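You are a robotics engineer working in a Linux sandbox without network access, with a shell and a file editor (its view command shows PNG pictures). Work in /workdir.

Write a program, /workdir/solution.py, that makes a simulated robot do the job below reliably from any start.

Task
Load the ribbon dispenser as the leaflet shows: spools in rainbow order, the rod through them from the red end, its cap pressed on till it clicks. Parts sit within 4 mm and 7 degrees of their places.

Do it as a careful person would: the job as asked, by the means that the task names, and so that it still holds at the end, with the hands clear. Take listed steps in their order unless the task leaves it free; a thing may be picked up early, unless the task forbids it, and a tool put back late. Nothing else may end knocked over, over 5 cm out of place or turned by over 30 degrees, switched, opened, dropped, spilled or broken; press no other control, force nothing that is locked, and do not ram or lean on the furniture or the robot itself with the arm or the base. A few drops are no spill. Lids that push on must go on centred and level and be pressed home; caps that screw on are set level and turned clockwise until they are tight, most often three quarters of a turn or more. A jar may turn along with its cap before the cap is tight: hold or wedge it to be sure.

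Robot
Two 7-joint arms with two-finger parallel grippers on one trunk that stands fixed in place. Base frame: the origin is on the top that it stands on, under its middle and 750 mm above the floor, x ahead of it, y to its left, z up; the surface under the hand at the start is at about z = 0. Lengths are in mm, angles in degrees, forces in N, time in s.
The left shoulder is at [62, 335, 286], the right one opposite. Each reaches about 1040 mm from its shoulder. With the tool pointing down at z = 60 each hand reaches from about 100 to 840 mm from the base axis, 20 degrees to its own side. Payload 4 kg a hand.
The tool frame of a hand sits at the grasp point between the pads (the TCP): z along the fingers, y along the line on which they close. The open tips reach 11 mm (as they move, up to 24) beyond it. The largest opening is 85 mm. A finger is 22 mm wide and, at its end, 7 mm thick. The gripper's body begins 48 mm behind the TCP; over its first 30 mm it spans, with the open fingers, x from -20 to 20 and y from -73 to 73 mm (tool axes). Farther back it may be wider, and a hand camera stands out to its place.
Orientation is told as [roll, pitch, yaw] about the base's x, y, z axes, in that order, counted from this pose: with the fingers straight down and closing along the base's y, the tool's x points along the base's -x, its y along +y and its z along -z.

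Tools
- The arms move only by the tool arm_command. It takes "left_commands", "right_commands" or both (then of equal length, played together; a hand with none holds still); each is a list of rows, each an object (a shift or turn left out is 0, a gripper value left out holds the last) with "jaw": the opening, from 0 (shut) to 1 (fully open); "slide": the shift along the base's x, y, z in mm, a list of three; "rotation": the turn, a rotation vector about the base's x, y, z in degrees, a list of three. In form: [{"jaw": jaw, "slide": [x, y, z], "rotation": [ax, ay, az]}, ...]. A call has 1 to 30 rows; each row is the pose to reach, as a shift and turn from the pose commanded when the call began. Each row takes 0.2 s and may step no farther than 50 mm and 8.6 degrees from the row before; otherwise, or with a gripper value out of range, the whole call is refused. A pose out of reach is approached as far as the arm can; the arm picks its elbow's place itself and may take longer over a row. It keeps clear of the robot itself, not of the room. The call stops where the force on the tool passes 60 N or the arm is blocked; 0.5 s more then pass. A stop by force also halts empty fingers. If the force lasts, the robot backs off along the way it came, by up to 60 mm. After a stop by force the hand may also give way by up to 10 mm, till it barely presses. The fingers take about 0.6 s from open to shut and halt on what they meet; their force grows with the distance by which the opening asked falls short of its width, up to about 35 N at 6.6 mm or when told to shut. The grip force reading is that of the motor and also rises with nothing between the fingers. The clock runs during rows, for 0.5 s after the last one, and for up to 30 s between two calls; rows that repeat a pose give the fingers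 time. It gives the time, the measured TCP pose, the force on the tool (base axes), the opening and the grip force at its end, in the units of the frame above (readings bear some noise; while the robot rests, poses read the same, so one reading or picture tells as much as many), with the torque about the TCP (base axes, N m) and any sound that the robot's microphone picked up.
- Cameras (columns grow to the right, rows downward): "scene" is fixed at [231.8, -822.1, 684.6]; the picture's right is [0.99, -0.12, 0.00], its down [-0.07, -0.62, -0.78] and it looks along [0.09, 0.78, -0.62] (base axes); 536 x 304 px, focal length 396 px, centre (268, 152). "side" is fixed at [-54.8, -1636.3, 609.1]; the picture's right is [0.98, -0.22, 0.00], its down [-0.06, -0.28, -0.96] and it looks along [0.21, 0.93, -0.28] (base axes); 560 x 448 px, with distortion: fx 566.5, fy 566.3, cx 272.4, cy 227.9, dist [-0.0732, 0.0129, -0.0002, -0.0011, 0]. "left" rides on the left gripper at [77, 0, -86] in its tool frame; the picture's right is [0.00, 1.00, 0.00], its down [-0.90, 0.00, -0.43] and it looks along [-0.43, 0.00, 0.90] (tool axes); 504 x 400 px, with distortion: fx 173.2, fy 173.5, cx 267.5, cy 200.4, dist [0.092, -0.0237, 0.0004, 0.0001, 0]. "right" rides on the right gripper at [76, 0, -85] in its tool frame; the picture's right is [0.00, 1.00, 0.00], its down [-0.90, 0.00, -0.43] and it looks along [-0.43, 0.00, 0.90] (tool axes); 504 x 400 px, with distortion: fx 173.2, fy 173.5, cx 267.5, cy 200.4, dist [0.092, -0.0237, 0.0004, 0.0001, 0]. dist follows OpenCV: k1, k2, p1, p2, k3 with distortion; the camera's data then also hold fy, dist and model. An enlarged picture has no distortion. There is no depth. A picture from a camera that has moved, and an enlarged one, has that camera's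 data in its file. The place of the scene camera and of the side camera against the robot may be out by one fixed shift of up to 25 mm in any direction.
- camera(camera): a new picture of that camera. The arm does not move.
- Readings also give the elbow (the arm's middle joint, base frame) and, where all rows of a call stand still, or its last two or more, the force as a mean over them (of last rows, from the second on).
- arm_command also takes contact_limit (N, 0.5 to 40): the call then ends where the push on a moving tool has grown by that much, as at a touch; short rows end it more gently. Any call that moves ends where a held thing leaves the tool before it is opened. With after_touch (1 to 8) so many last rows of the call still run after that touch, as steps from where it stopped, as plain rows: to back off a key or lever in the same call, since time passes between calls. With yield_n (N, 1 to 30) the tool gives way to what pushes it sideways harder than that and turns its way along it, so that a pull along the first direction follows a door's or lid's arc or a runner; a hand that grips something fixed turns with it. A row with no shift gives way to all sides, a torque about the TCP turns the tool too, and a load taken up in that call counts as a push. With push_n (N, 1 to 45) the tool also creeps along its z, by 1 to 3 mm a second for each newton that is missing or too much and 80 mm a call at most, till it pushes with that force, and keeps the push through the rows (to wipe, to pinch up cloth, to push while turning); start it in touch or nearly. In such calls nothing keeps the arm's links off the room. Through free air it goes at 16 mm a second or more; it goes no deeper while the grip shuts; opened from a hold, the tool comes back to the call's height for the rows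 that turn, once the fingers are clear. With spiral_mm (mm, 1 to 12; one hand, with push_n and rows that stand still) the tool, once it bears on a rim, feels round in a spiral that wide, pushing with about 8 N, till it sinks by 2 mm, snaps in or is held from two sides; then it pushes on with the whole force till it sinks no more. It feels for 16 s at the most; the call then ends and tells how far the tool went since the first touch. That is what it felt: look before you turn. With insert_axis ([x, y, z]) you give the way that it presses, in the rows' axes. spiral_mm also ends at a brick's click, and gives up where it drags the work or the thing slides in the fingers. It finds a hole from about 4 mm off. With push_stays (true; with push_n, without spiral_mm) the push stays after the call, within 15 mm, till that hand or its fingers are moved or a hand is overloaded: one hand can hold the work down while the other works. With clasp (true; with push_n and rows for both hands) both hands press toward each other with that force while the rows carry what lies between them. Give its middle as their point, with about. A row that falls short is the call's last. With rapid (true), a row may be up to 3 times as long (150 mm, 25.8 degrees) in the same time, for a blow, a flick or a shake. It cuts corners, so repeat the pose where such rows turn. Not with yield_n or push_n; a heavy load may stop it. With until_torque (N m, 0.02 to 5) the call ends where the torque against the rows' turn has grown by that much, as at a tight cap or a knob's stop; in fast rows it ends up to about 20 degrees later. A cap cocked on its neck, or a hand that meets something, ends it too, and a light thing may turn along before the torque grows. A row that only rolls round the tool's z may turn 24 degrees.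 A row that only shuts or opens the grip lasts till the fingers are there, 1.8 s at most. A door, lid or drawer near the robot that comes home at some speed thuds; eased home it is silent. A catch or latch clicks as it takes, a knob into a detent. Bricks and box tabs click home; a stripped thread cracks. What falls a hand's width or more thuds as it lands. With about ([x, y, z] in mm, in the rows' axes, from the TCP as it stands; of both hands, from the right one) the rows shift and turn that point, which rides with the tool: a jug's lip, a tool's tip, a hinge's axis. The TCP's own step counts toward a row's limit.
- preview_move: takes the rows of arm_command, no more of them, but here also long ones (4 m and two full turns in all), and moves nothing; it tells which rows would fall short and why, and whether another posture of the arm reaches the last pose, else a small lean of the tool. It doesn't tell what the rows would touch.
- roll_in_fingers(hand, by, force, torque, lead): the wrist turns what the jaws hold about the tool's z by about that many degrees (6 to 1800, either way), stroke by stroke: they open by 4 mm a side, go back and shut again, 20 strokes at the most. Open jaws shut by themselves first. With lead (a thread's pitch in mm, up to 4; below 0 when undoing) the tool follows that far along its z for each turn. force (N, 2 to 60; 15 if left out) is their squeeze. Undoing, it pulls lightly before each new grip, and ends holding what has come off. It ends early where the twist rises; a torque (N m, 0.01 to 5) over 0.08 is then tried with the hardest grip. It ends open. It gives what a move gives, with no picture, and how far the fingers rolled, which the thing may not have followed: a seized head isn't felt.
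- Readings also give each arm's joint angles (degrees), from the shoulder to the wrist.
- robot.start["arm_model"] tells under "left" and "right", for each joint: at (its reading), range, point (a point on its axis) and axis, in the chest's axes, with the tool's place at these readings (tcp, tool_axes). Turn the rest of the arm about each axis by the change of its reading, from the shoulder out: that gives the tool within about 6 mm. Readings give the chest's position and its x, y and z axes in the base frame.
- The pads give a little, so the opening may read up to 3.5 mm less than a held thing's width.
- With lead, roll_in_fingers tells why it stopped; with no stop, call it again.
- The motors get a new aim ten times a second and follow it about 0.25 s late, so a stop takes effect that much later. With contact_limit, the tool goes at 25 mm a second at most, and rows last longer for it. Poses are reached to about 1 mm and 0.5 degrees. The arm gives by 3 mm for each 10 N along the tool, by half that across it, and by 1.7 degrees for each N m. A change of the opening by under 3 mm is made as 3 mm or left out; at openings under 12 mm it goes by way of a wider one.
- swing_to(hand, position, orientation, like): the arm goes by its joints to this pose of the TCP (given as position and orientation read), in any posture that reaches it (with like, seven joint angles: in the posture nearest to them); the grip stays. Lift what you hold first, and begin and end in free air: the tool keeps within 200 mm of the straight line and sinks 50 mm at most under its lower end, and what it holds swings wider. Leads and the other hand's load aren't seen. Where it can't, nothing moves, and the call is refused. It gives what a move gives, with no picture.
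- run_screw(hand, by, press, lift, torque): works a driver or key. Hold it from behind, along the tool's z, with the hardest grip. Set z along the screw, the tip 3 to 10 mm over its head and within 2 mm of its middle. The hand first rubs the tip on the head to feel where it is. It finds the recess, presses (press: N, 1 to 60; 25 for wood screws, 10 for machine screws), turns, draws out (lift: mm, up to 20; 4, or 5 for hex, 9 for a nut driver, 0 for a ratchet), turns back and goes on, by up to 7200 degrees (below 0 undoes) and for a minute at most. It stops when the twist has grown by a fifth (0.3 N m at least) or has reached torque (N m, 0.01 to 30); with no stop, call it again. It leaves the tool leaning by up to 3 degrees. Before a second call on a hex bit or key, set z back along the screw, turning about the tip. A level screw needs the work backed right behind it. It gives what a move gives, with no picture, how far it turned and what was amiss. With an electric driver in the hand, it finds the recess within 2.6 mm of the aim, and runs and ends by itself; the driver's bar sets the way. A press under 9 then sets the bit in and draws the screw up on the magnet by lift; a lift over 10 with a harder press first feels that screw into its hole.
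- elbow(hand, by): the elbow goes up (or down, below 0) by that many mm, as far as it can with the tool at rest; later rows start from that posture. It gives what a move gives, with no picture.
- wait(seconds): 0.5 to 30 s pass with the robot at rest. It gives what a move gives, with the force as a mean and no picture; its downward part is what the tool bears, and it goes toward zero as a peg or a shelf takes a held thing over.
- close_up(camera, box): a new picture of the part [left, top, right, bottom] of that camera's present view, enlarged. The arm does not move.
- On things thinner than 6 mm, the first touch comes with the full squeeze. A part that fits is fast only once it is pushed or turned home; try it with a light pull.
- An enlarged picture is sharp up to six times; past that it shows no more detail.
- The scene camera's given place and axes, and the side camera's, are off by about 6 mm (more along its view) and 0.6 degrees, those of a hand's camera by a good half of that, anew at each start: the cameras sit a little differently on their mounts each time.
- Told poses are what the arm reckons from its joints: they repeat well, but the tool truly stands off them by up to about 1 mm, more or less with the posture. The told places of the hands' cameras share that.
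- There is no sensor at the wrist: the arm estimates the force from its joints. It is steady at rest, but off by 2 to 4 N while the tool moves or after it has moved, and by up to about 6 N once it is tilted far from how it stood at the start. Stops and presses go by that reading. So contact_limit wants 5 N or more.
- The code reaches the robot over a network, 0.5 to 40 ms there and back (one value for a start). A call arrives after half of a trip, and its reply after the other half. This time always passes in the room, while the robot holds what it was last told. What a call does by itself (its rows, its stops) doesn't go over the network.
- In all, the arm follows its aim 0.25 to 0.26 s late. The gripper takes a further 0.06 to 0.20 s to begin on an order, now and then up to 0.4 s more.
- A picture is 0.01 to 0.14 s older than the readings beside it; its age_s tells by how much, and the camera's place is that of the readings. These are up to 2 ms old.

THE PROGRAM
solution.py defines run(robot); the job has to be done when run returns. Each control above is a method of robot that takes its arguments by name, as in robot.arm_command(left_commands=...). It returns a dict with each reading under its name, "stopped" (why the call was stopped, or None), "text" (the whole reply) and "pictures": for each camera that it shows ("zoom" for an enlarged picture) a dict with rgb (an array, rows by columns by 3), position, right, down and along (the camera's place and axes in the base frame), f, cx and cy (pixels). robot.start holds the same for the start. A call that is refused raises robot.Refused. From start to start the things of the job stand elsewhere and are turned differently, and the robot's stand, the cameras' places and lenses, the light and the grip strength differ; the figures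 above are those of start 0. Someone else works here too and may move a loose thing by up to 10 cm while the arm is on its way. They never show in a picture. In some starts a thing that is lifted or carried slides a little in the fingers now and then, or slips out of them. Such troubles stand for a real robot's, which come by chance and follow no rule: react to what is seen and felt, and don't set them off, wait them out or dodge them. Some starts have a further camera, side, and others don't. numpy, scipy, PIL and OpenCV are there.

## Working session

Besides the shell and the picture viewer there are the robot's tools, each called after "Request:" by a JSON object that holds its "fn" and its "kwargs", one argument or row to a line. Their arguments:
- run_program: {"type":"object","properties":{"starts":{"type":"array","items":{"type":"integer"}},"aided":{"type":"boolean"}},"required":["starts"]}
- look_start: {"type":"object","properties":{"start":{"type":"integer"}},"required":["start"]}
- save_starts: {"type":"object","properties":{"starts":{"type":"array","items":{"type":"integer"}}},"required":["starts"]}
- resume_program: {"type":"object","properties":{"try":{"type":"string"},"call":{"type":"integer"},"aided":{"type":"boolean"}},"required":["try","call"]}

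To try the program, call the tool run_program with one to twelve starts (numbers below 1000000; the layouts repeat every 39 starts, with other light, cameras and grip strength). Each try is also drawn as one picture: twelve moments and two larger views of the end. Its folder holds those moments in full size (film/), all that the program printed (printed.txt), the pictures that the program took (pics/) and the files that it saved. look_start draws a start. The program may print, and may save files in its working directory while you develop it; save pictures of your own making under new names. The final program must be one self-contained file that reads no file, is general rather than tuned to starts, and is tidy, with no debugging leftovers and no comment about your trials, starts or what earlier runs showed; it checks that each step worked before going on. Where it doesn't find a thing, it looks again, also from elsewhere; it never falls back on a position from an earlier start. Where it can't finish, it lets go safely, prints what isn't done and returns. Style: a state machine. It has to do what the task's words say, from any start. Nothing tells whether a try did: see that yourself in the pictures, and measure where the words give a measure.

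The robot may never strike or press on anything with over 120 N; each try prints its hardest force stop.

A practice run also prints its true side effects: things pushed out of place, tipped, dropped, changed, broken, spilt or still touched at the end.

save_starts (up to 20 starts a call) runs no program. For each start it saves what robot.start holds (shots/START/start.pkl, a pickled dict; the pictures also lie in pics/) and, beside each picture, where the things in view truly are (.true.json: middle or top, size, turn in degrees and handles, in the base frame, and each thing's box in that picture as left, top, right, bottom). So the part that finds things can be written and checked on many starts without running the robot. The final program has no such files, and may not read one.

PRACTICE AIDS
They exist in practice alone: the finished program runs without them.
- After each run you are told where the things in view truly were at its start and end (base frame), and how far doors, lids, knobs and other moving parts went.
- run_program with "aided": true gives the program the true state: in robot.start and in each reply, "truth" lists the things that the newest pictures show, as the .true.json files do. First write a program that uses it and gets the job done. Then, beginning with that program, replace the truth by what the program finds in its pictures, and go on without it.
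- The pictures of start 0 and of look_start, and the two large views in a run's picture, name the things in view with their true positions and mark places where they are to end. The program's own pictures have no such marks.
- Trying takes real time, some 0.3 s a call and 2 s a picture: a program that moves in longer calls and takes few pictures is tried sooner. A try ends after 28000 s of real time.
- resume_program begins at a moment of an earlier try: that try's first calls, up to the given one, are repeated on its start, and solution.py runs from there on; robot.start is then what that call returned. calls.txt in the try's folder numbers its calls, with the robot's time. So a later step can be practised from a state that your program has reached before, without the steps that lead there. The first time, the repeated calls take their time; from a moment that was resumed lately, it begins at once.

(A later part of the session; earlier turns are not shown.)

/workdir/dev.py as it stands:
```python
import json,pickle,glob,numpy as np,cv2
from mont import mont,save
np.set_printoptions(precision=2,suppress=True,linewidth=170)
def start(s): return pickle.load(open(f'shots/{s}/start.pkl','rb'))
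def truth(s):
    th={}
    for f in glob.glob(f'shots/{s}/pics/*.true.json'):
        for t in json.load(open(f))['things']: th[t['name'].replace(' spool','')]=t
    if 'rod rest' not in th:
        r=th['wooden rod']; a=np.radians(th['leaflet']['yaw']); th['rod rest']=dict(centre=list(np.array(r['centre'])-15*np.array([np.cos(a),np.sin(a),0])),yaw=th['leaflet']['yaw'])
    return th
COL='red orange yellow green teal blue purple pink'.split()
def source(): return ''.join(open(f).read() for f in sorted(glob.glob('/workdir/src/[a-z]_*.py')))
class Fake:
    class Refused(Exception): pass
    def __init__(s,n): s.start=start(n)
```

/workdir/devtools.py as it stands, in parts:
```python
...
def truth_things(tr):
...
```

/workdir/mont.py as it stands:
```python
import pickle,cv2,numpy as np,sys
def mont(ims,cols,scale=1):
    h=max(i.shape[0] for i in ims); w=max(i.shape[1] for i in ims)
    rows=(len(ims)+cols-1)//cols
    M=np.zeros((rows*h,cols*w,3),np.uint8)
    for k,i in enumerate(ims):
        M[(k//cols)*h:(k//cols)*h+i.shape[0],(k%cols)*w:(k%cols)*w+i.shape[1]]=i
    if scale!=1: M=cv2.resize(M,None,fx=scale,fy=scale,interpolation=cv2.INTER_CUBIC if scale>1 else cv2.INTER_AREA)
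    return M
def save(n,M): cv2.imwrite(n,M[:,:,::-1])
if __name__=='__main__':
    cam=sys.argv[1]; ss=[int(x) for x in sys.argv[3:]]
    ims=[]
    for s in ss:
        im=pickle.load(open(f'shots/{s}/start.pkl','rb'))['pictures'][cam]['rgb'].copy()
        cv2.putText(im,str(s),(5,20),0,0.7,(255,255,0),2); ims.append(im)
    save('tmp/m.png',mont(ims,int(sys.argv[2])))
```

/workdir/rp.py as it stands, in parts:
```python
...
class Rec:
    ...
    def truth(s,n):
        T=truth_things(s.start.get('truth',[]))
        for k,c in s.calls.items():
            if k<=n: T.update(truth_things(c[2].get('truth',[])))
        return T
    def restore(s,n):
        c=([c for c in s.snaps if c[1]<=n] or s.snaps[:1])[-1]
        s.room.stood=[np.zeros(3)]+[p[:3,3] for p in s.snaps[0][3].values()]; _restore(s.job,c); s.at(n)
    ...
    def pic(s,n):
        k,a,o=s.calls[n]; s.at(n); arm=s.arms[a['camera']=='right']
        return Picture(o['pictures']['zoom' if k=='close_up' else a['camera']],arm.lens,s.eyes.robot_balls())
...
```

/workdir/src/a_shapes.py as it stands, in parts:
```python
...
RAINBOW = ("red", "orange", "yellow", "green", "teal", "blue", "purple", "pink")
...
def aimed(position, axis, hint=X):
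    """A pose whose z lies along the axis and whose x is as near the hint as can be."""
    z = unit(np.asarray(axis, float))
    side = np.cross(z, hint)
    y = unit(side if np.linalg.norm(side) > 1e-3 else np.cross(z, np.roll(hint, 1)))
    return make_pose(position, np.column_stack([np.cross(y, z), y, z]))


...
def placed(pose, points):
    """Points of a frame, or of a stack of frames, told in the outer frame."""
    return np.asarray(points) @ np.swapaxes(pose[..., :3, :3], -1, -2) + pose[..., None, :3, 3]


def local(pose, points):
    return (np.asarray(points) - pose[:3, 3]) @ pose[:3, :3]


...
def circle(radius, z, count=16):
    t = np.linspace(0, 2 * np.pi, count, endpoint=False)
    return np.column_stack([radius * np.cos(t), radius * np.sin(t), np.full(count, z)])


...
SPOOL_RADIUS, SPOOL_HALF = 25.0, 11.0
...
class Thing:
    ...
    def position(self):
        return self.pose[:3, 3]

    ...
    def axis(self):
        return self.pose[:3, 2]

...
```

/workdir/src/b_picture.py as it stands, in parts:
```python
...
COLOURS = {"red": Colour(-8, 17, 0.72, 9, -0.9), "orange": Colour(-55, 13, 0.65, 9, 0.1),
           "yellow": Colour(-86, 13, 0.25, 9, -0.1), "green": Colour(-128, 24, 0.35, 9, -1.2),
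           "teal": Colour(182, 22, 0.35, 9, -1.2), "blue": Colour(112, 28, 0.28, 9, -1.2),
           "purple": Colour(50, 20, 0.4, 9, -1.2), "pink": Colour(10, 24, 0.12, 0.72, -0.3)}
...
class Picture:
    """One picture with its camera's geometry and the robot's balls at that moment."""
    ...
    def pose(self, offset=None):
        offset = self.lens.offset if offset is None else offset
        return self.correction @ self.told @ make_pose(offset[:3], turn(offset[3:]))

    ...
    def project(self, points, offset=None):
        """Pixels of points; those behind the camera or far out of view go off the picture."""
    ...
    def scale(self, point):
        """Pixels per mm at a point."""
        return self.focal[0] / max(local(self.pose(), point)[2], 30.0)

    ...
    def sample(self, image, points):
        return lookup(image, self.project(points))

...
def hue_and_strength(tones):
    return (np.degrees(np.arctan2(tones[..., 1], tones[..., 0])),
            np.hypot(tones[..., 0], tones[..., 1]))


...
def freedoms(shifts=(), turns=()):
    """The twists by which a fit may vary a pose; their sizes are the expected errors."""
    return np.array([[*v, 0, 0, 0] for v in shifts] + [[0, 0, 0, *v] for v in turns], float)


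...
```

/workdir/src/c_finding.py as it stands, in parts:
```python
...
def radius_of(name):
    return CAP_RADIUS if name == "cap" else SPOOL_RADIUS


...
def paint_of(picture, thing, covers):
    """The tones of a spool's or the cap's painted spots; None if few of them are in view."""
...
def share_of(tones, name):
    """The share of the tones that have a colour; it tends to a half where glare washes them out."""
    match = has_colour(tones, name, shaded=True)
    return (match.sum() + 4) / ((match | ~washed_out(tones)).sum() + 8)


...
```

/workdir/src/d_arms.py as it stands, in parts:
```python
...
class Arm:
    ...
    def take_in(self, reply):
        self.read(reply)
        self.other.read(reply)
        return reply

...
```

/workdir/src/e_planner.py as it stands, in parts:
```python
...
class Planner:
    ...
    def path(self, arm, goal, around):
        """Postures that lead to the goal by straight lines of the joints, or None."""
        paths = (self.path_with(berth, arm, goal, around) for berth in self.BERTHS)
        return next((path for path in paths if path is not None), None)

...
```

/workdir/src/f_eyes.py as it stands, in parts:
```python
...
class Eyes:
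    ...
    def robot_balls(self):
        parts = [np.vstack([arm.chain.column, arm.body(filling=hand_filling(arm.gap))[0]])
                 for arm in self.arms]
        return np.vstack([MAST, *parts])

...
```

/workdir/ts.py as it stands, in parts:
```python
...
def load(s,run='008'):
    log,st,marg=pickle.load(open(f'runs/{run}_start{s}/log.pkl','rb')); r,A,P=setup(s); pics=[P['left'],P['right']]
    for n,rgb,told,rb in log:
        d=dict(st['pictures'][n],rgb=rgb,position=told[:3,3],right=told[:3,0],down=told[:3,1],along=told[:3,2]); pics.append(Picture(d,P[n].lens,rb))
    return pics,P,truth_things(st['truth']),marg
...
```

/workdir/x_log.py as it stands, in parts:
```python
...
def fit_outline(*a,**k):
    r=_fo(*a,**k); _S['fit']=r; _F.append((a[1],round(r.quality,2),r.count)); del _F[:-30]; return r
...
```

```bash
cd /workdir && ls runs/018_start26 runs/018_start26/film | head -40; grep -n "" runs/018_start26/log.txt | sed -n '/STATE fetch purple/,$p' | cut -c1-200 | head -90
```

```text
runs/018_start26:
calls.pkl
calls.txt
film
film.png
log.txt
pics
printed.txt
solution.py

runs/018_start26/film:
00_0s.png
01_26s.png
02_52s.png
03_87s.png
04_109s.png
05_138s.png
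06_177s.png
07_225s.png
08_283s.png
09_407s.png
10_520s.png
11_628s.png
95: 220.4 #125 STATE fetch purple
96: 227.2 #127   reach left 5.8 [628.3 281.6  86.7] [ 6.1 -6.1 -5. ] dq 1
97: 228.4 #129   look dis:3.1 pur:2.1 rod:3.0 | lost [] votes 3.5 leaf
98: 233.9 #132   grip 49.6
99: 235.2 #133 STATE seat purple
100: 235.2 #133 REFUSED swing_to it found no way there; nothing moved
101: 242.5 #136   reach left 4.0 [415.8  95.4 116.2] [ 4.8  1.6 -8.7] dq 1
102: 242.5 #137   look cap:1.1 dis:0.5 | lost [] votes 3.5 leaf
103: 242.5 #137   refer ('dispenser', 0.8, 217) [ 0.6 -0.  -0.7]
104: 242.5 #137   hold [('purple', 0.79, 115), ('purple', 0.79, 115)] [-3.1 -1.5  3.6] 2.6
105: 250.2 #143   look cap:1.3 dis:0.8 | lost [] votes 3.5 leaf
106: 250.2 #143   refer ('dispenser', 0.81, 297) [ 0.5  0.1 -0.3]
107: 250.2 #143   home? purple True ('purple', 0.87, 98) [0.3 0.2 0.8]
108: 250.2 #143 STATE fetch pink
109: 257.5 #145   reach left 9.6 [181.1 -49.9  86.6] [-6.1 -6.1 -5. ] dq 0
110: 258.6 #147   look pin:2.6 | lost [] votes 3.5 leaf
111: 263.3 #150   grip 49.3
112: 264.6 #151 STATE seat pink
113: 276.3 #156   reach left 6.9 [413.4  93.5 115.3] [-4.7 -1.5 -8.7] dq 1
114: 276.3 #157   look cap:3.2 dis:3.8 | lost [] votes 3.5 leaf
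115: 276.3 #157   refer ('dispenser', 0.85, 123) [-0.9 -0.  -0.6]
116: 276.3 #157   hold [('pink', 0.71, 115), ('pink', 0.73, 113)] [-5.7 -1.2  1.3] 1.2
117: 280.7 #159    ! arm_command stopped in row 3 (left hand): the force on the tool changed by as much [] [array([-1.9,  1.8,  3.1]), array([ 1.2, -0.2, -2.4])]
118: 280.7 #159   glide off [-0.3 -0.4  6.9] [0.1 0.1 0.1]
119: 282.9 #161    ! arm_command stopped in row 2 (left hand): the force on the tool changed by as much [] [array([-0.2, -0.1,  3.3]), array([ 1.5, -0.3, -2.3])]
120: 282.9 #161   glide off [-0.  -0.3  7. ] [ 0.1 -0.   0. ]
121: 285.1 #163    ! arm_command stopped in row 1 (left hand): the force on the tool changed by as much [] [array([-2. , -0.8,  4.2]), array([ 1.4, -0.1, -2.3])]
122: 285.1 #163   glide off [-1.2 -0.4  7.6] [-0.   0.1  0.1]
123: 286.1 #164   glide off [ 1.3 -0.1 -0.4] [ 0.  -0.1  0.2]
124: 287.4 #165    ! arm_command stopped in row 2 (left hand): the force on the tool changed by as much [] [array([-0.7,  0.7,  3.6]), array([ 1.3, -0.2, -2.6])]
125: 287.4 #165   glide off [ 0.9 -0.1  7.2] [0.1 0.1 0. ]
126: 289.6 #167    ! arm_command stopped in row 2 (left hand): the force on the tool changed by as much [] [array([-0.8,  0. ,  4.7]), array([ 1.5, -0.3, -2.3])]
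127: 289.6 #167   glide off [-0.6 -0.5  7.5] [-0.1  0.4 -0. ]
128: 289.6 #167 SETBACK the spool does not go down into its slot
129: 289.6 #167 STATE recover pink
130: 290.9 #168 STATE seat pink
131: 291.8 #169   reach left 7.4 [419.1  96.5 114.8] [-4.6 -1.5 -8.8] dq 0
132: 291.8 #170   LOSE dispenser [('dispenser', 0.42, 121), ('dispenser', 0.34, 126), ('dispenser', 0.29, 150)]
133: 291.8 #170   look cap:3.1 | lost [] votes 0.0 leaf
134: 293.8 #172   LOSE dispenser [('dispenser', 0.18, 189), ('dispenser', 0.06, 222), ('dispenser', 0.16, 240)]
135: 293.8 #172   look cap:3.7 | lost [] votes 0.0 leaf
136: 293.8 #172   LOSE dispenser [('dispenser', 0.33, 225), ('dispenser', 0.23, 302), ('cap', 0.82, 102)]
137: 293.8 #172 SETBACK the dispenser is not in sight
138: 293.8 #172 STATE recover pink
139: 293.8 #172 STATE search pink
140: 310.1 #176   reach left 0.6 [402.7  12.1 205.5] [ 1.6  5.  -8.5] dq 1
141: 310.1 #177   look cap:2.6 rod:2.5 | lost [] votes 0.4 leaf
142: 310.1 #177 STATE set_down pink
143: 336.1 #183 REFUSED swing_to it found no way there; nothing moved
144: 343.4 #186   reach left 1.2 [306.   -6.2  92.7] [ 7.6  4.4 -4.8] dq 1
145: 343.4 #187   look cap:3.7 dis:3.6 rod:2.6 | lost [] votes 0.4 leaf
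146: 350.3 #192 STATE fetch pink
147: 351.6 #193   reach left 10.1 [304.1  -6.1  86.8] [ 7.5  4.3 -5. ] dq 2
148: 352.5 #195   LOSE pink [('rod', 0.82, 185), ('knob', 0.44, 40), ('pink', 0.43, 114)]
149: 352.5 #195   home? pink False ('pink', 0.38, 35) [ 2.5  0.8 -2. ]
150: 352.5 #195   look cap:3.5 dis:3.5 rod:1.8 | lost ['pink'] votes 0.4 leaf
151: 352.5 #195   LOSE pink [('pink', 0.09, 50), ('pink', 0.17, 73), ('cap', 0.85, 102)]
152: 352.5 #195 STATE search pink
153: 361.2 #198   reach right 1.1 [321.5 -12.2 234. ] [-0.8  0.7 -9.9] dq 4
154: 361.2 #199   home? pink False ('pink', 0.34, 40) [ 1.6  0.5 -0.9]
155: 361.2 #199   look cap:1.4 dis:2.2 | lost ['pink'] votes 0.8 leaf
156: 361.2 #199 STATE search pink
157: 364.4 #200   reach right 1.6 [429.7  14.2 215.4] [-0.   4.5 -8.9] dq 7
158: 364.4 #201   home? pink False ('pink', 0.45, 41) [ 1.8  0.3 -1. ]
159: 364.4 #201   look cap:1.3 dis:1.3 rod:2.7 | lost ['pink'] votes 1.2 leaf
160: 364.4 #201 STATE search pink
161: 367.7 #202   reach right 1.9 [224.9 180.6 228.7] [-0.1  2.4 -9.7] dq 3
162: 367.7 #203   look cap:2.0 dis:2.9 | lost ['pink'] votes 1.2 leaf
163: 367.7 #203 STATE search pink
164: 382.6 #207   reach left 1.0 [ 293.  -227.9  205. ] [ 4.7 -2.3 -8.5] dq 1
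165: 382.6 #208   look  | lost ['pink'] votes 1.2 leaf
166: 382.6 #208 STATE search pink
167: 416.8 #213 REFUSED swing_to it found no way there; nothing moved
168: 418.1 #214 REFUSED swing_to it found no way there; nothing moved
169: 419.1 #215   glide off [-7.5  6.8  4.5] [-0.2  0.6  0.5]
170: 419.1 #215 REFUSED swing_to it found no way there; nothing moved
171: 419.9 #216   glide off [-7.8  6.6  5.7] [-0.2  0.6  0.5]
172: 422.8 #217   reach left 1.3 [488.1  31.7 180.9] [ 2.8  6.1 -7.4] dq 2
173: 422.8 #218   home? pink False ('pink', 0.63, 54) [ 1.1  0.7 -0.1]
174: 422.8 #218   look cap:1.5 dis:2.5 rod:2.4 | lost ['pink'] votes 1.2 leaf
175: 422.8 #218 STATE search pink
176: 434.2 #222   reach right 1.6 [158.1 -37.8 181.6] [-6.1 -2.8 -7.4] dq 1
177: 434.2 #223   look  | lost ['pink'] votes 1.2 leaf
178: 434.2 #223 STATE search pink
179: 438.5 #225   reach right 1.3 [622.4  96.  202.7] [ 1.7  4.9 -8.6] dq 0
180: 438.5 #226   look dis:1.6 | lost ['pink'] votes 1.2 leaf
181: 438.5 #226 STATE search pink
182: 455.2 #232   reach left 1.1 [ 159.2 -171.4  146.9] [-5.7 -5.7 -5.9] dq 2
183: 455.2 #233   look  | lost ['pink'] votes 1.2 leaf
184: 455.2 #233 STATE search pink
```

```bash
cd /workdir && cat > tmp/h2.py <<'E'
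from rp import *
from mont import *
r=Rec('018_start26')
ims=[]
for n in (143,147,157,170,177,187):
    r.restore(n); p=r.pic(n); im=p.rgb.copy(); cv2.putText(im,str(n),(5,20),0,0.7,(255,255,0),2); ims.append(im)
    T=r.truth(n); print(n,{k:T[k].position for k in('purple','pink','dispenser','blue')})
save('tmp/m.png',mont(ims,3))
E
./py tmp/h2.py
```

```text
143 {'purple': array([429.,  97.,  39.]), 'pink': array([176., -58.,  11.]), 'dispenser': array([495., 119.,   0.]), 'blue': array([456., 106.,  39.])}
147 {'purple': array([429.,  97.,  39.]), 'pink': array([176., -58.,  11.]), 'dispenser': array([495., 119.,   0.]), 'blue': array([456., 106.,  39.])}
157 {'purple': array([429.,  97.,  39.]), 'pink': array([399.,  87., 106.]), 'dispenser': array([495., 119.,   0.]), 'blue': array([456., 106.,  39.])}
170 {'purple': array([426.,  97.,  89.]), 'pink': array([405.,  90., 105.]), 'dispenser': array([494., 119.,   0.]), 'blue': array([455., 106.,  39.])}
177 {'purple': array([418.,   9., 184.]), 'pink': array([400.,  26., 194.]), 'dispenser': array([494., 119.,   0.]), 'blue': array([455., 106.,  39.])}
187 {'purple': array([329.,   7.,  99.]), 'pink': array([316.,  -1.,  77.]), 'dispenser': array([494., 119.,   0.]), 'blue': array([455., 106.,  39.])}
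```

View /workdir/tmp/m.png

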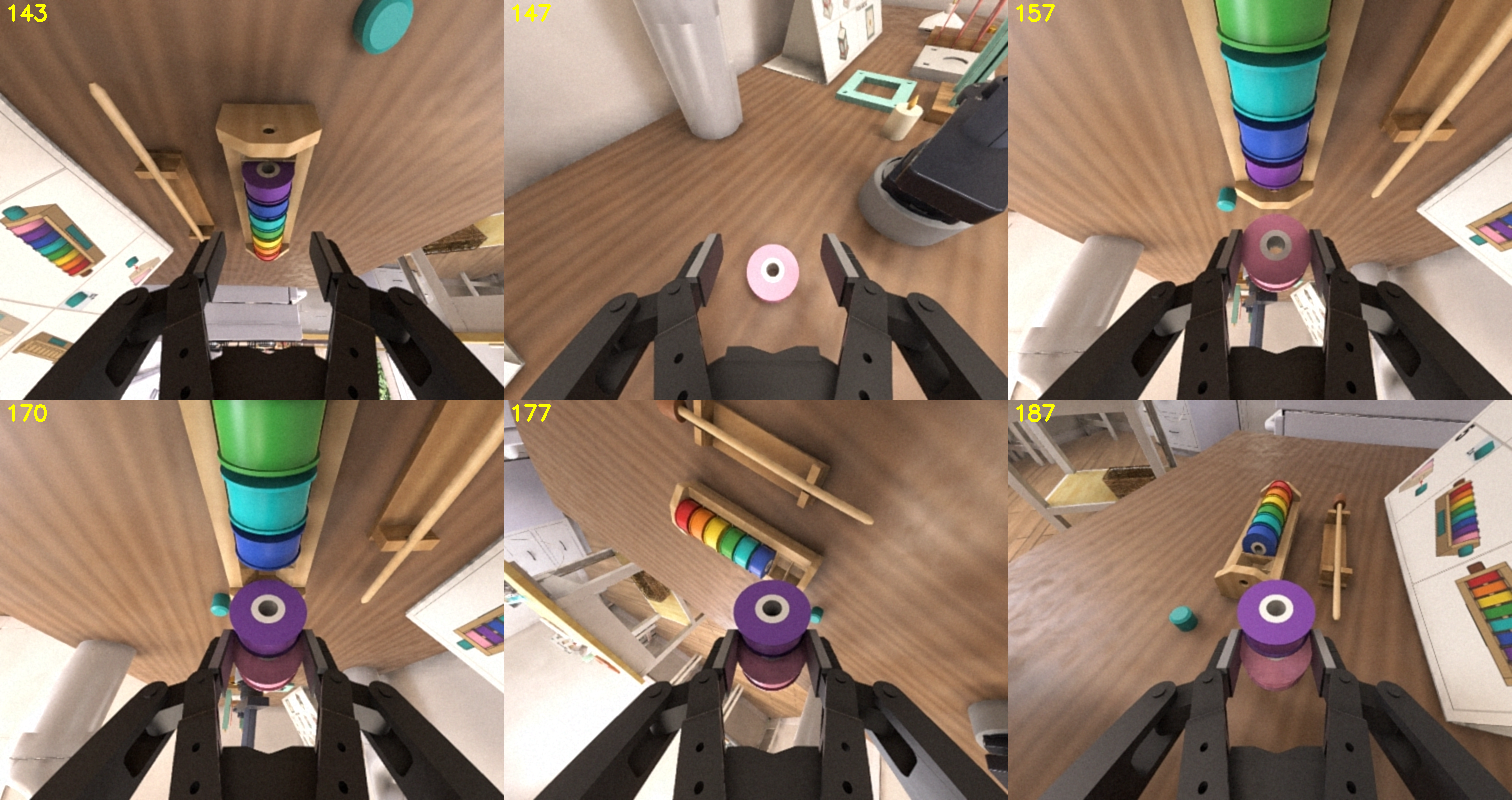

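```bash
cd /workdir && for r in 018_start29 018_start34; do echo == $r; grep -n "" runs/$r/log.txt | sed -n '/STATE seat red/,/STATE fetch orange/p' | grep -v "glide off \[ *-\?[0-9]\.[0-9]* *-\?[0-9]\.[0-9]* *-\?0\." | cut -c1-190 | head -60; done; grep -l "does not go down" runs/01[4-8]*/log.txt
```

```text
== 018_start29
29:  57.9 #28 STATE seat red
30:  69.9 #32   reach right 3.6 [315.8 -73.6 115. ] [-1.4  6.9 -7.1] dq 1
31:  69.9 #33   look gre:2.3 ora:3.1 pur:1.2 tea:3.4 | lost [] votes 2.4 leaf
33:  71.5 #35   look dis:0.5 gre:0.5 ora:0.9 pur:0.8 rod:1.3 tea:1.6 | lost [] votes 2.4 leaf
34:  71.5 #35   refer ('dispenser', 0.74, 191) [-0.4  1.3 -2.5]
35:  71.5 #35   hold [('red', 0.65, 72), ('red', 0.64, 71)] [-1.6  0.8 -1.2] 3.8
36:  76.2 #37    ! arm_command stopped in row 2 (right hand): the force on the tool changed by as muc [] [array([-0.7, -2.4, -1.1]), array([ 1.4, -2.5,  0.2])]
37:  76.2 #37   glide off [-0.2 -0.5  7.9] [-0.1 -0.3 -0. ]
38:  78.3 #39    ! arm_command stopped in row 1 (right hand): the force on the tool changed by as muc [] [array([-0.7, -2.4, -1.1]), array([ 1.5, -1.7,  1.7])]
39:  78.3 #39   glide off [-0.   0.5  7.8] [ 0.2 -0.   0.1]
40:  80.5 #41    ! arm_command stopped in row 1 (right hand): the force on the tool changed by as muc [] [array([-0.6, -2.3, -1.1]), array([ 2. , -2.1,  1. ])]
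41:  80.5 #41   glide off [ 0.5 -0.2  7.5] [-0.2 -0.1  0.1]
42:  82.6 #43    ! arm_command stopped in row 1 (right hand): the force on the tool changed by as muc [] [array([-0.7, -2.4, -1. ]), array([ 3.3, -2. ,  0. ])]
43:  82.6 #43   glide off [-0.1 -0.4  8.1] [ 0.1  0.2 -0.3]
44:  84.9 #45    ! arm_command stopped in row 2 (right hand): the force on the tool changed by as muc [] [array([-0.7, -2.4, -1. ]), array([ 1. , -2. , -1.4])]
45:  84.9 #45   glide off [ 0.  -0.   5.7] [ 0.2 -0.   0.1]
46:  84.9 #45 SETBACK the spool does not go down into its slot
47:  84.9 #45 STATE recover red
48:  86.2 #46 STATE seat red
49:  87.2 #47   reach right 4.4 [315.9 -74.1 116. ] [-1.4  6.4 -7.5] dq 1
50:  87.2 #48   look gre:0.8 ora:1.1 pur:0.9 tea:1.0 | lost [] votes 2.4 leaf
51:  88.7 #50   look dis:1.2 gre:1.1 ora:0.9 pur:0.6 rod:1.6 tea:1.7 | lost [] votes 2.4 leaf
52:  88.7 #50   refer ('dispenser', 0.79, 206) [ 0.   0.  -0.1]
53:  88.7 #50   hold [('red', 0.65, 72), ('red', 0.67, 72)] [-0.9  0.2 -0.6] 0.6
55:  93.5 #52    ! arm_command stopped in row 2 (right hand): the force on the tool changed by as muc [] [array([-0.7, -2.4, -1.1]), array([ 1.7, -0.3,  0.1])]
56:  93.5 #52   glide off [-0.3 -0.6  7.5] [-0.1  0.1  0. ]
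57:  95.6 #54    ! arm_command stopped in row 1 (right hand): the force on the tool changed by as muc [] [array([-0.6, -2.2, -1.1]), array([ 3.4, -1.9,  2.8])]
58:  95.6 #54   glide off [ 0.1 -0.4  7.8] [-0.1  0.1  0. ]
59:  97.9 #56    ! arm_command stopped in row 2 (right hand): the force on the tool changed by as muc [] [array([-0.8, -2.4, -1. ]), array([ 1.2, -1.4, -1.2])]
60:  97.9 #56   glide off [ 0.  -0.4  6.2] [ 0.5 -0.  -0.1]
61: 100.0 #58    ! arm_command stopped in row 1 (right hand): the force on the tool changed by as muc [] [array([-0.9, -2.4, -1.1]), array([ 2.6, -0.4, -0.4])]
62: 100.0 #58   glide off [-0.1  0.3  7.9] [ 0.1  0.2 -0. ]
63: 102.3 #60    ! arm_command stopped in row 2 (right hand): the force on the tool changed by as muc [] [array([-0.7, -2.3, -1. ]), array([ 2.8, -2.4, -1.3])]
64: 102.3 #60   glide off [0.5 0.2 6.5] [ 0.4 -0.2  0.1]
65: 102.3 #60 SETBACK the spool does not go down into its slot
66: 102.3 #60 STATE recover red
67: 103.6 #61 STATE set_down red
68: 103.6 #61 REFUSED swing_to it found no way there; nothing moved
69: 112.4 #64   reach right 1.3 [370.4  66.1 103.3] [ 6.5 -0.  -7.6] dq 1
70: 112.4 #65   look ora:0.5 rod:1.6 | lost [] votes 2.4 leaf
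71: 112.4 #65   hold [('red', 0.63, 72), ('red', 0.64, 72)] [0.7 0.4 0.6] 0.5
72: 119.1 #70 STATE fetch red
73: 131.8 #73   reach left 5.2 [390.5  64.8 101.4] [-5.   0.  -8.7] dq 1
74: 132.9 #75   look dis:2.7 gre:0.4 pur:0.8 red:1.1 | lost [] votes 2.6 leaf
75: 138.2 #78   grip 49.3
76: 139.5 #79 STATE seat red
77: 142.9 #81   reach left 2.5 [313.7 -71.3 116. ] [-1.   4.9 -8.7] dq 1
78: 142.9 #82   look dis:1.3 gre:1.2 ora:1.0 rod:2.8 | lost [] votes 2.6 leaf
79: 142.9 #82   refer ('dispenser', 0.82, 210) [-1.1  1.4 -2. ]
80: 142.9 #82   hold [('red', 0.89, 115), ('red', 0.89, 115)] [-0.5 -0.4  0.9] 0.8
81: 150.6 #88   look dis:1.2 gre:1.2 ora:2.8 pur:2.1 rod:2.6 | lost [] votes 2.6 leaf
82: 150.6 #88   refer ('dispenser', 0.88, 179) [-1.2  1.4 -2. ]
83: 150.6 #88   home? red True ('red', 0.9, 93) [-0.5 -0.1 -0.3]
84: 150.6 #88 STATE fetch orange
== 018_start34
29:  63.0 #32 STATE seat red
30:  72.0 #36   reach left 5.6 [ 248.5 -128.1  115.8] [ 3.5  3.5 -8.7] dq 1
31:  72.0 #37   look dis:1.6 ora:0.7 pin:0.5 pur:1.1 | lost [] votes 2.4 leaf
32:  72.0 #37   refer ('dispenser', 0.77, 218) [ 0.6  1.  -0.6]
33:  72.0 #37   hold [('red', 0.91, 115), ('red', 0.91, 115)] [-0.7  0.1  0. ] 0.9
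34:  75.2 #39    ! arm_command stopped in row 2 (left hand): the force on the tool changed by as much [] [array([-0.1,  0.2,  1.5]), array([-0.4,  1.1,  0.8])]
35:  75.2 #39   glide off [ 0.4 -0.2 35.7] [ 0.1 -0.1 -0.1]
36:  78.4 #41    ! arm_command stopped in row 2 (left hand): the force on the tool changed by as much [] [array([-0.1,  0.2,  1.4]), array([-0.4,  1.1,  0.7])]
37:  78.4 #41   glide off [-0.5 -0.2 10. ] [-0.2  0.2 -0.1]
39:  83.8 #47   look dis:0.6 ora:0.8 pin:0.2 pur:1.5 rod:1.6 tea:3.0 | lost [] votes 2.4 leaf
40:  83.8 #47   refer ('dispenser', 0.88, 195) [ 0.1  0.3 -0.6]
41:  83.8 #47   home? red True ('red', 0.82, 95) [-0.   0.1 -0.1]
42:  83.8 #47 STATE fetch orange
runs/017_start34/log.txt
runs/017_start9/log.txt
runs/018_start26/log.txt
runs/018_start29/log.txt
```

```bash
cd /workdir && cat > tmp/h2.py <<'E'
from rp import *
from mont import *
np.set_printoptions(precision=1,suppress=True,linewidth=200)
for run,ns in (('018_start29',(33,35,37,39,41,43,45,48,50,52)),('017_start9',())):
  r=Rec(run)
  ims=[]
  for n in ns:
    r.restore(n); a=r.arms[1]
    T=r.truth(n); D=T['dispenser'].pose
    print(n,r.calls[n][0],'tool',local(D,a.pose[:3,3]),a.pose[:3,2]@D[:3,:3]*10,a.pose[:3,0]@D[:3,:3]*10,'red',local(D,T['red'].position),T['red'].axis@D[:3,:3]*100,'truth' in r.calls[n][2], 'in tool',local(a.pose,T['red'].position), a.load and a.load.position)
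    if r.calls[n][0]=='camera':
        p=r.pic(n); im=p.rgb.copy(); cv2.putText(im,str(n),(5,20),0,0.7,(255,255,0),2); ims.append(im)
  if ims: save('tmp/m.png',mont(ims,2))
E
./py tmp/h2.py; grep -n -B12 "does not go down" runs/017_start9/log.txt | cut -c1-150 | grep -v "! arm" | head -20
```

```text
33 camera tool [-85.4  -0.5 115. ] [-7.1  0.1 -7.1] [-7.1  0.1  7.1] red [-95.1  -0.2 106. ] [  0.   0. 100.] True in tool [ 0.5  0.2 13.3] [ 1.7  0.  17.2]
35 camera tool [-19.5  -0.3 144.8] [-7.1  0.1 -7.1] [-7.1  0.1  7.1] red [-28.6  -0.  136. ] [  0.   0. 100.] True in tool [ 0.3  0.1 12.7] [ 1.7  0.  17.2]
37 arm_command tool [-84.5  -0.6  64.5] [-6.6  0.  -7.5] [-7.5 -0.   6.6] red [-93.2  -0.6  54. ] [  0.   0. 100.] True in tool [-0.3 -0.  13.6] [ 1.7  0.  17.2]
39 arm_command tool [-83.   -0.3  64.4] [-6.6  0.  -7.5] [-7.5 -0.   6.6] red [-91.   -0.1  55. ] [  0.   0. 100.] True in tool [-0.2  0.2 12.4] [ 1.7  0.  17.2]
41 arm_command tool [-87.2   0.1  64.1] [-6.6  0.  -7.5] [-7.5 -0.   6.6] red [-96.1  -0.   54. ] [  0.   0. 100.] True in tool [ 0.1 -0.2 13.5] [ 1.7  0.  17.2]
43 arm_command tool [-80.   -0.5  64.7] [-6.6  0.  -7.5] [-7.5  0.1  6.6] red [-89.   -0.5  55. ] [  0.   0. 100.] True in tool [ 0.4 -0.1 13.2] [ 1.7  0.  17.2]
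45 arm_command tool [-88.2   0.5  62.3] [-6.6  0.  -7.5] [-7.5 -0.   6.6] red [-97.1   0.2  53. ] [  0.   0. 100.] True in tool [ 0.5 -0.3 12.8] [ 0.1  0.8 16. ]
48 camera tool [-83.7   0.3 116. ] [-6.6  0.  -7.5] [-7.5 -0.   6.6] red [-93.    0.3 106. ] [  0.   0. 100.] True in tool [ 0.4  0.  13.6] [ 0.1  0.8 16. ]
50 camera tool [-18.1   0.5 146.4] [-6.6  0.  -7.5] [-7.5 -0.   6.6] red [-26.5   0.5 137. ] [  0.   0. 100.] True in tool [ 0.1  0.  12.6] [ 0.1  0.8 16. ]
52 arm_command tool [-85.7  -0.7  64.1] [-6.5 -0.  -7.6] [-7.6 -0.   6.5] red [-94.1  -0.4  54. ] [  0.   0. 100.] True in tool [-0.1  0.3 13.2] [ 0.1  0.8 16. ]
77- 206.0 #108   refer ('dispenser', 0.7, 141) [-0.5 -1.  -1.4]
78- 206.0 #108   hold [('teal', 0.88, 114), ('teal', 0.88, 114)] [1.  1.5 1.1] 0.7
80- 208.7 #110   glide off [-0.4 -0.1 44.5] [-0.1 -0.1 -0.1]
82- 211.0 #112   glide off [ 0.3  0.1 44.3] [-0.1 -0.1 -0.1]
84- 213.2 #114   glide off [-0.1 -0.1 44.1] [0.3 0.  0.2]
86- 216.7 #116   glide off [ 0.1 -0.2 10.2] [-0.2 -0.1 -0.1]
88- 218.9 #118   glide off [ 0.2  0.5 10. ] [ 0.3  0.  -0.2]
89: 218.9 #118 SETBACK the spool does not go down into its slot
--
109- 256.2 #140   refer ('dispenser', 0.54, 190) [-0.8 -1.2 -1.2]
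110- 256.2 #140   hold [('blue', 0.9, 114), ('blue', 0.9, 114)] [0.1 1.  1.4] 0.7
112- 260.6 #142   glide off [ 0.5 -0.4 10.7] [-0.1 -0.  -0. ]
114- 262.8 #144   glide off [-0.2  0.2 10.7] [-0.1 -0.  -0. ]
116- 265.0 #146   glide off [ 0.  -0.  10.8] [0.3 0.1 0.1]
118- 267.1 #148   glide off [-0.9  0.4 10.7] [-0.1  0.1 -0.2]
120- 269.4 #150   glide off [ 1.1 -0.1 10.8] [-0.1 -0.  -0.1]
121: 269.4 #150 SETBACK the spool does not go down into its slot
```

View /workdir/tmp/m.png

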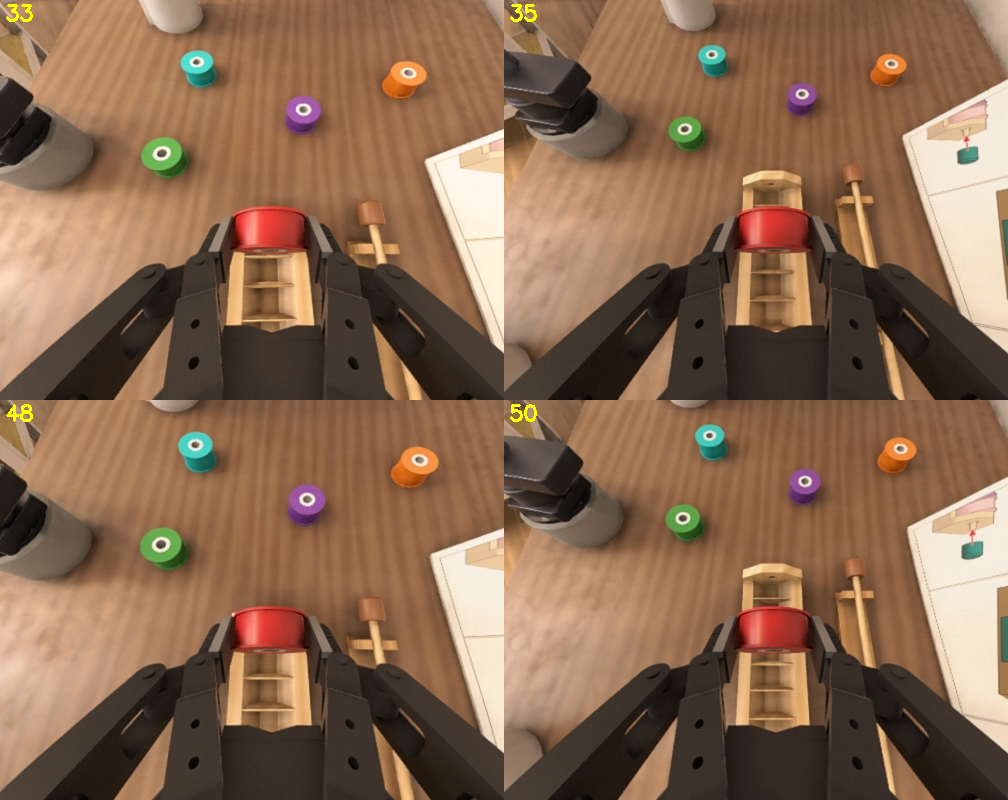

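```bash
cd /workdir && cat devtools.py | head -50; ls runs | tr '\n' ' ' | cut -c1-3000; nproc; free -g | head -2; df -h /workdir | tail -1
```

```text
# ---- dev only
import pickle as _pk, time as _time
np.set_printoptions(precision=1,suppress=True,linewidth=160)
def truth_things(tr):
    out={}
    for t in tr:
        n=t['name'].replace(' spool',''); c=np.array(t['centre'],float); R=turn([0,0,t['yaw']])
        if n in RAINBOW: out[n]=Thing(n,make_pose(c))
        elif n=='end cap': out['cap']=Thing('cap',make_pose(c))
        elif n=='ribbon dispenser': out['dispenser']=Thing('dispenser',make_pose(c*(1,1,0),R))
        elif n=='leaflet' and t['size'][0]>400 and c[1]>-400: out[n]=Thing(n,make_pose(c*(1,1,0)-96.5*R[:,1],R))
        elif n=='wooden rod':
            R=turn([0,0,t['yaw']+90]); ax=R[:,0]; out['rod']=Thing('rod',aimed(c-127.5*ax,ax,Z)); out['rod rest']=Thing('rod rest',make_pose((c-15*ax)*(1,1,0),R))
    return out

def _restore(job,c):
    r=job.room; r.things={k:Thing(k,p) for k,p in c[3].items()}; r.fitted=dict(c[4]); r.lost=set(); r.clear(c[5]); job.part=c[2]
    for a,d in zip(job.arms,c[6]): a.lens.__dict__.update(d)
    if len(c)>7:
        x=c[7]; r.lost=set(x['lost']); r.stood=x['stood']; job.eyes.label_votes=x['votes']; job.eyes.sightings=[Sighting(*v) for v in x['sightings']]; job.eyes.moves.update(x['moves']); job.inspected=x['inspected']
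        for a,l,cl in zip(job.arms,x['loads'],x['claims']): a.load=l and Thing(*l); a.claim=cl
002_start1 004_start0 005_start23 006_start0 007_start23 008_start0 008_start1 008_start12 008_start17 008_start19 008_start38 009_start0 010_start0 010_start23 011_start0 011_start23 012_start0 012_start23 013_start0 013_start20 013_start34 013_start5 014_start17 014_start27 014_start3 014_start34 014_start38 014_start9 015_start10 015_start11 015_start13 015_start14 015_start15 015_start16 015_start18 015_start2 015_start4 015_start6 015_start7 015_start8 016_start2 017_start10 017_start11 017_start13 017_start14 017_start17 017_start21 017_start22 017_start34 017_start38 017_start4 017_start8 017_start9 018_start24 018_start25 018_start26 018_start28 018_start29 018_start30 018_start31 018_start32 018_start33 018_start34 018_start35 018_start36 
2
               total        used        free      shared  buff/cache   available
Mem:               3           0           3           0           0           3
/dev/vda        252G  5.1G   77G   7% /
```

```bash
cd /workdir && cat > tmp/mkcol.py <<'E'
from rp import *
import glob,os
part=int(sys.argv[1]); out=[]
runs=sorted(os.path.basename(os.path.dirname(f)) for f in glob.glob('runs/01[3-8]*/calls.pkl'))
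for run in runs[part::2]:
    try: r=Rec(run)
    except Exception as e: print(run,e); continue
    if not r.snaps: continue
    T=truth_things(r.start.get('truth',[])); r.restore(0); seen=set()
    for n,c in r.calls.items():
        now=truth_things(c[2].get('truth',[])); T.update(now)
        if 'left_position' in c[2]: r.arms[0].take_in(c[2])
        if c[0]!='camera': continue
        arm=r.arms[c[1]['camera']=='right']
        p=Picture(c[2]['pictures'][arm.name],arm.lens,r.eyes.robot_balls())
        for name in (*RAINBOW,'cap'):
            t=now.get(name)
            if t is None or t.position[2]>13.5 or p.scale(t.position)<0.3: continue
            if name=='cap' and t.position[2]<12.3: continue
            cov=[x for k,x in T.items() if k not in(name,'rod rest')]
            if paint_of(p,t,cov) is None: continue
            f=fit_outline([p],name,t.pose,freedoms([6*X,6*Y]),cov)
            s=Thing(name,f.pose); tones=paint_of(p,s,cov)
            if f.quality<0.6 or tones is None: continue
            px=p.project(s.position); rad=int(radius_of(name)*p.scale(s.position)*1.7)+2
            crop=cv2.resize(cv2.getRectSubPix(p.rgb,(2*rad,2*rad),tuple(map(float,px))),(64,64))
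            ring=placed(aimed(s.position,p.eye-s.position),circle(radius_of(name)+12,0,24))
            out.append(dict(run=run,n=n,name=name,tones=tones,q=f.quality,scale=p.scale(s.position),top=p.sample(p.tones,s.position+circle(18 if name!='cap' else 5,SPOOL_HALF)),ring=p.sample(p.tones,ring),crop=crop))
    print(run,len(out),flush=True)
pickle.dump(out,open(f'tmp/col{part}.pkl','wb'))
E
(./py tmp/mkcol.py 0 > tmp/col0.log 2>&1 &  ./py tmp/mkcol.py 1 > tmp/col1.log 2>&1; wait); tail -n2 tmp/col0.log tmp/col1.log
```

```text
==> tmp/col0.log <==
018_start33 1854
018_start35 1947

==> tmp/col1.log <==
018_start34 2042
018_start36 2116
```

```bash
cd /workdir && cat > tmp/col2.py <<'E'
from dev import *
exec(source())
from mont import *
D=pickle.load(open('tmp/col0.pkl','rb'))+pickle.load(open('tmp/col1.pkl','rb'))
np.set_printoptions(precision=2,suppress=True,linewidth=200)
ims=[]
for name in (*RAINBOW,'cap'):
    S=[d for d in D if d['name']==name]
    sh=np.array([share_of(d['tones'],name) for d in S])
    top=np.array([[np.median(v) for v in (*hue_and_strength(d['top']),d['top'][:,2])] for d in S])
    h0=COLOURS['teal' if name=='cap' else name].hue
    top[:,0]=(top[:,0]-h0+180)%360-180
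    print(name,len(S),'share<.6: %d <.45: %d'%((sh<.6).sum(),(sh<.45).sum()),'dhue',np.percentile(top[:,0],[0,2,50,98,100]),'str',np.percentile(top[:,1],[0,2,10,50,98,100]),'br',np.percentile(top[:,2],[0,50,100]))
    for i in np.argsort(sh)[:18]:
        im=S[i]['crop'].copy(); cv2.putText(im,'%.2f'%sh[i],(1,9),0,0.3,(255,255,0),1); cv2.putText(im,'%.0f %.2f'%tuple(top[i,:2]),(1,61),0,0.3,(255,255,0),1); ims.append(im)
save('tmp/m.png',mont(ims,18,1.3))
E
./py tmp/col2.py
```

```text
red 272 share<.6: 32 <.45: 21 dhue [-12.13  -0.07   3.56   6.39   7.55] str [0.34 0.57 0.69 0.87 1.18 1.24] br [-0.16  0.45  0.71]
orange 374 share<.6: 57 <.45: 43 dhue [-15.8   -9.5   -1.09   7.42  16.97] str [0.1  0.39 0.56 0.82 1.14 1.16] br [-0.08  0.48  0.72]
yellow 284 share<.6: 3 <.45: 1 dhue [-55.49  -7.47  -0.16   9.02  47.15] str [0.04 0.11 0.26 0.56 1.   1.12] br [-0.61  0.49  0.76]
green 460 share<.6: 0 <.45: 0 dhue [-5.93 -4.12 -0.71  8.65 42.72] str [0.32 0.46 0.63 0.84 1.   1.08] br [-0.71  0.13  0.47]
teal 487 share<.6: 0 <.45: 0 dhue [ -2.7   -1.69   0.32  14.3  178.11] str [0.12 0.42 0.62 0.97 1.27 1.32] br [-1.03  0.24  0.58]
blue 452 share<.6: 8 <.45: 4 dhue [-143.42  -20.49    0.87    6.73   10.34] str [0.13 0.23 0.36 0.51 0.63 0.68] br [-0.92  0.34  0.71]
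purple 567 share<.6: 3 <.45: 0 dhue [-59.37 -17.45   0.52   3.74   5.15] str [0.14 0.33 0.45 0.72 0.9  0.92] br [-0.91  0.12  0.51]
pink 461 share<.6: 16 <.45: 3 dhue [-78.37 -38.44   8.62  57.91 166.73] str [0.01 0.04 0.06 0.17 0.42 0.98] br [-0.18  0.5   0.75]
cap 706 share<.6: 37 <.45: 9 dhue [-3.34 -0.95  2.14  8.62 43.51] str [0.18 0.34 0.45 0.64 0.87 0.93] br [-1.29  0.3   0.58]
```

View /workdir/tmp/m.png

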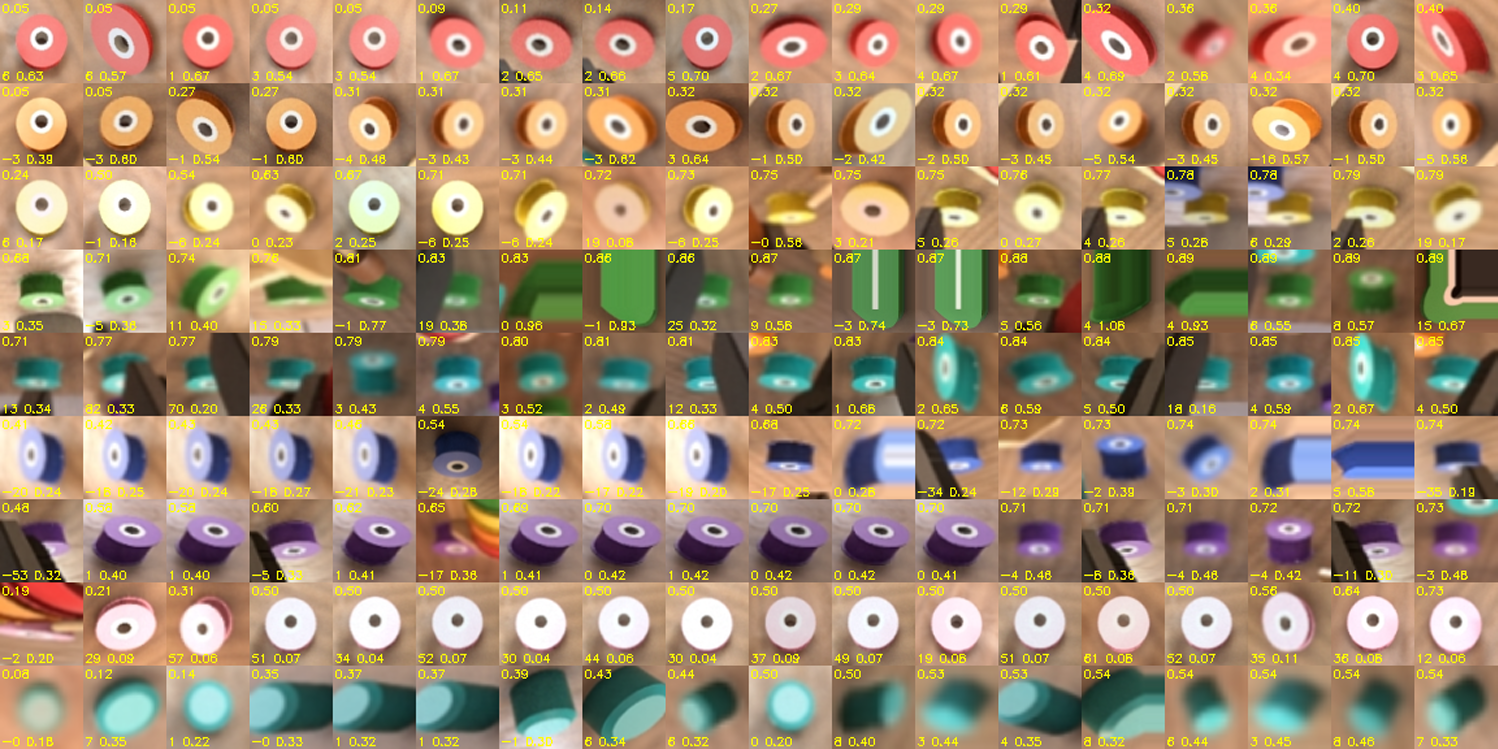

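```bash
cd /workdir && cat > tmp/col3.py <<'E'
from dev import *
exec(source())
from mont import *
D=pickle.load(open('tmp/col0.pkl','rb'))+pickle.load(open('tmp/col1.pkl','rb'))
def plot(sets,fx,fy,xr,yr,title):
    im=np.full((400,500,3),255,np.uint8)
    for v in np.linspace(*xr,11): x=int((v-xr[0])/(xr[1]-xr[0])*499); cv2.line(im,(x,0),(x,399),(225,225,225)); cv2.putText(im,'%.2g'%v,(x,395),0,0.3,(0,0,0))
    for v in np.linspace(*yr,11): y=399-int((v-yr[0])/(yr[1]-yr[0])*399); cv2.line(im,(0,y),(499,y),(225,225,225)); cv2.putText(im,'%.2g'%v,(2,y),0,0.3,(0,0,0))
    for t,c in sets:
        x=((fx(t)-xr[0])/(xr[1]-xr[0])*499).astype(int).clip(0,499); y=(399-(fy(t)-yr[0])/(yr[1]-yr[0])*399).astype(int).clip(0,399)
        im[y,x]=c; im[y,(x+1).clip(0,499)]=c
    cv2.putText(im,title,(200,15),0,0.5,(0,0,0)); return im
H=lambda t:hue_and_strength(t)[0]; S=lambda t:hue_and_strength(t)[1]; B=lambda t:t[:,2]
top=lambda n:np.vstack([d['top'] for d in D if d['name']==n and d['scale']>.45])
ring=np.vstack([d['ring'][::3] for d in D if d['scale']>.45]); ring=ring[(H(ring)<-20)&(H(ring)>-80)]
ims=[plot([(ring,(120,90,60)),(top('orange'),(255,140,0))],S,B,(0,1.25),(-1,1),'orange S,B'),
plot([(ring,(120,90,60)),(top('orange'),(255,140,0)),(top('yellow'),(200,200,0)),(top('red'),(255,0,0)),(top('pink'),(255,100,255)),(top('purple'),(100,0,200))],H,S,(-120,80),(0,1.25),'H,S'),
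plot([(top('red'),(255,0,0)),(top('pink'),(255,100,255))],S,B,(0,1.25),(-1,1),'red/pink S,B'),
plot([(top('cap'),(0,100,100)),(top('blue'),(0,0,255)),(top('purple'),(200,0,200))],S,B,(0,1.25),(-1,1),'cap/blue/purple S,B')]
save('tmp/m.png',mont(ims,2))
E
./py tmp/col3.py
```

```text
(no output)
```

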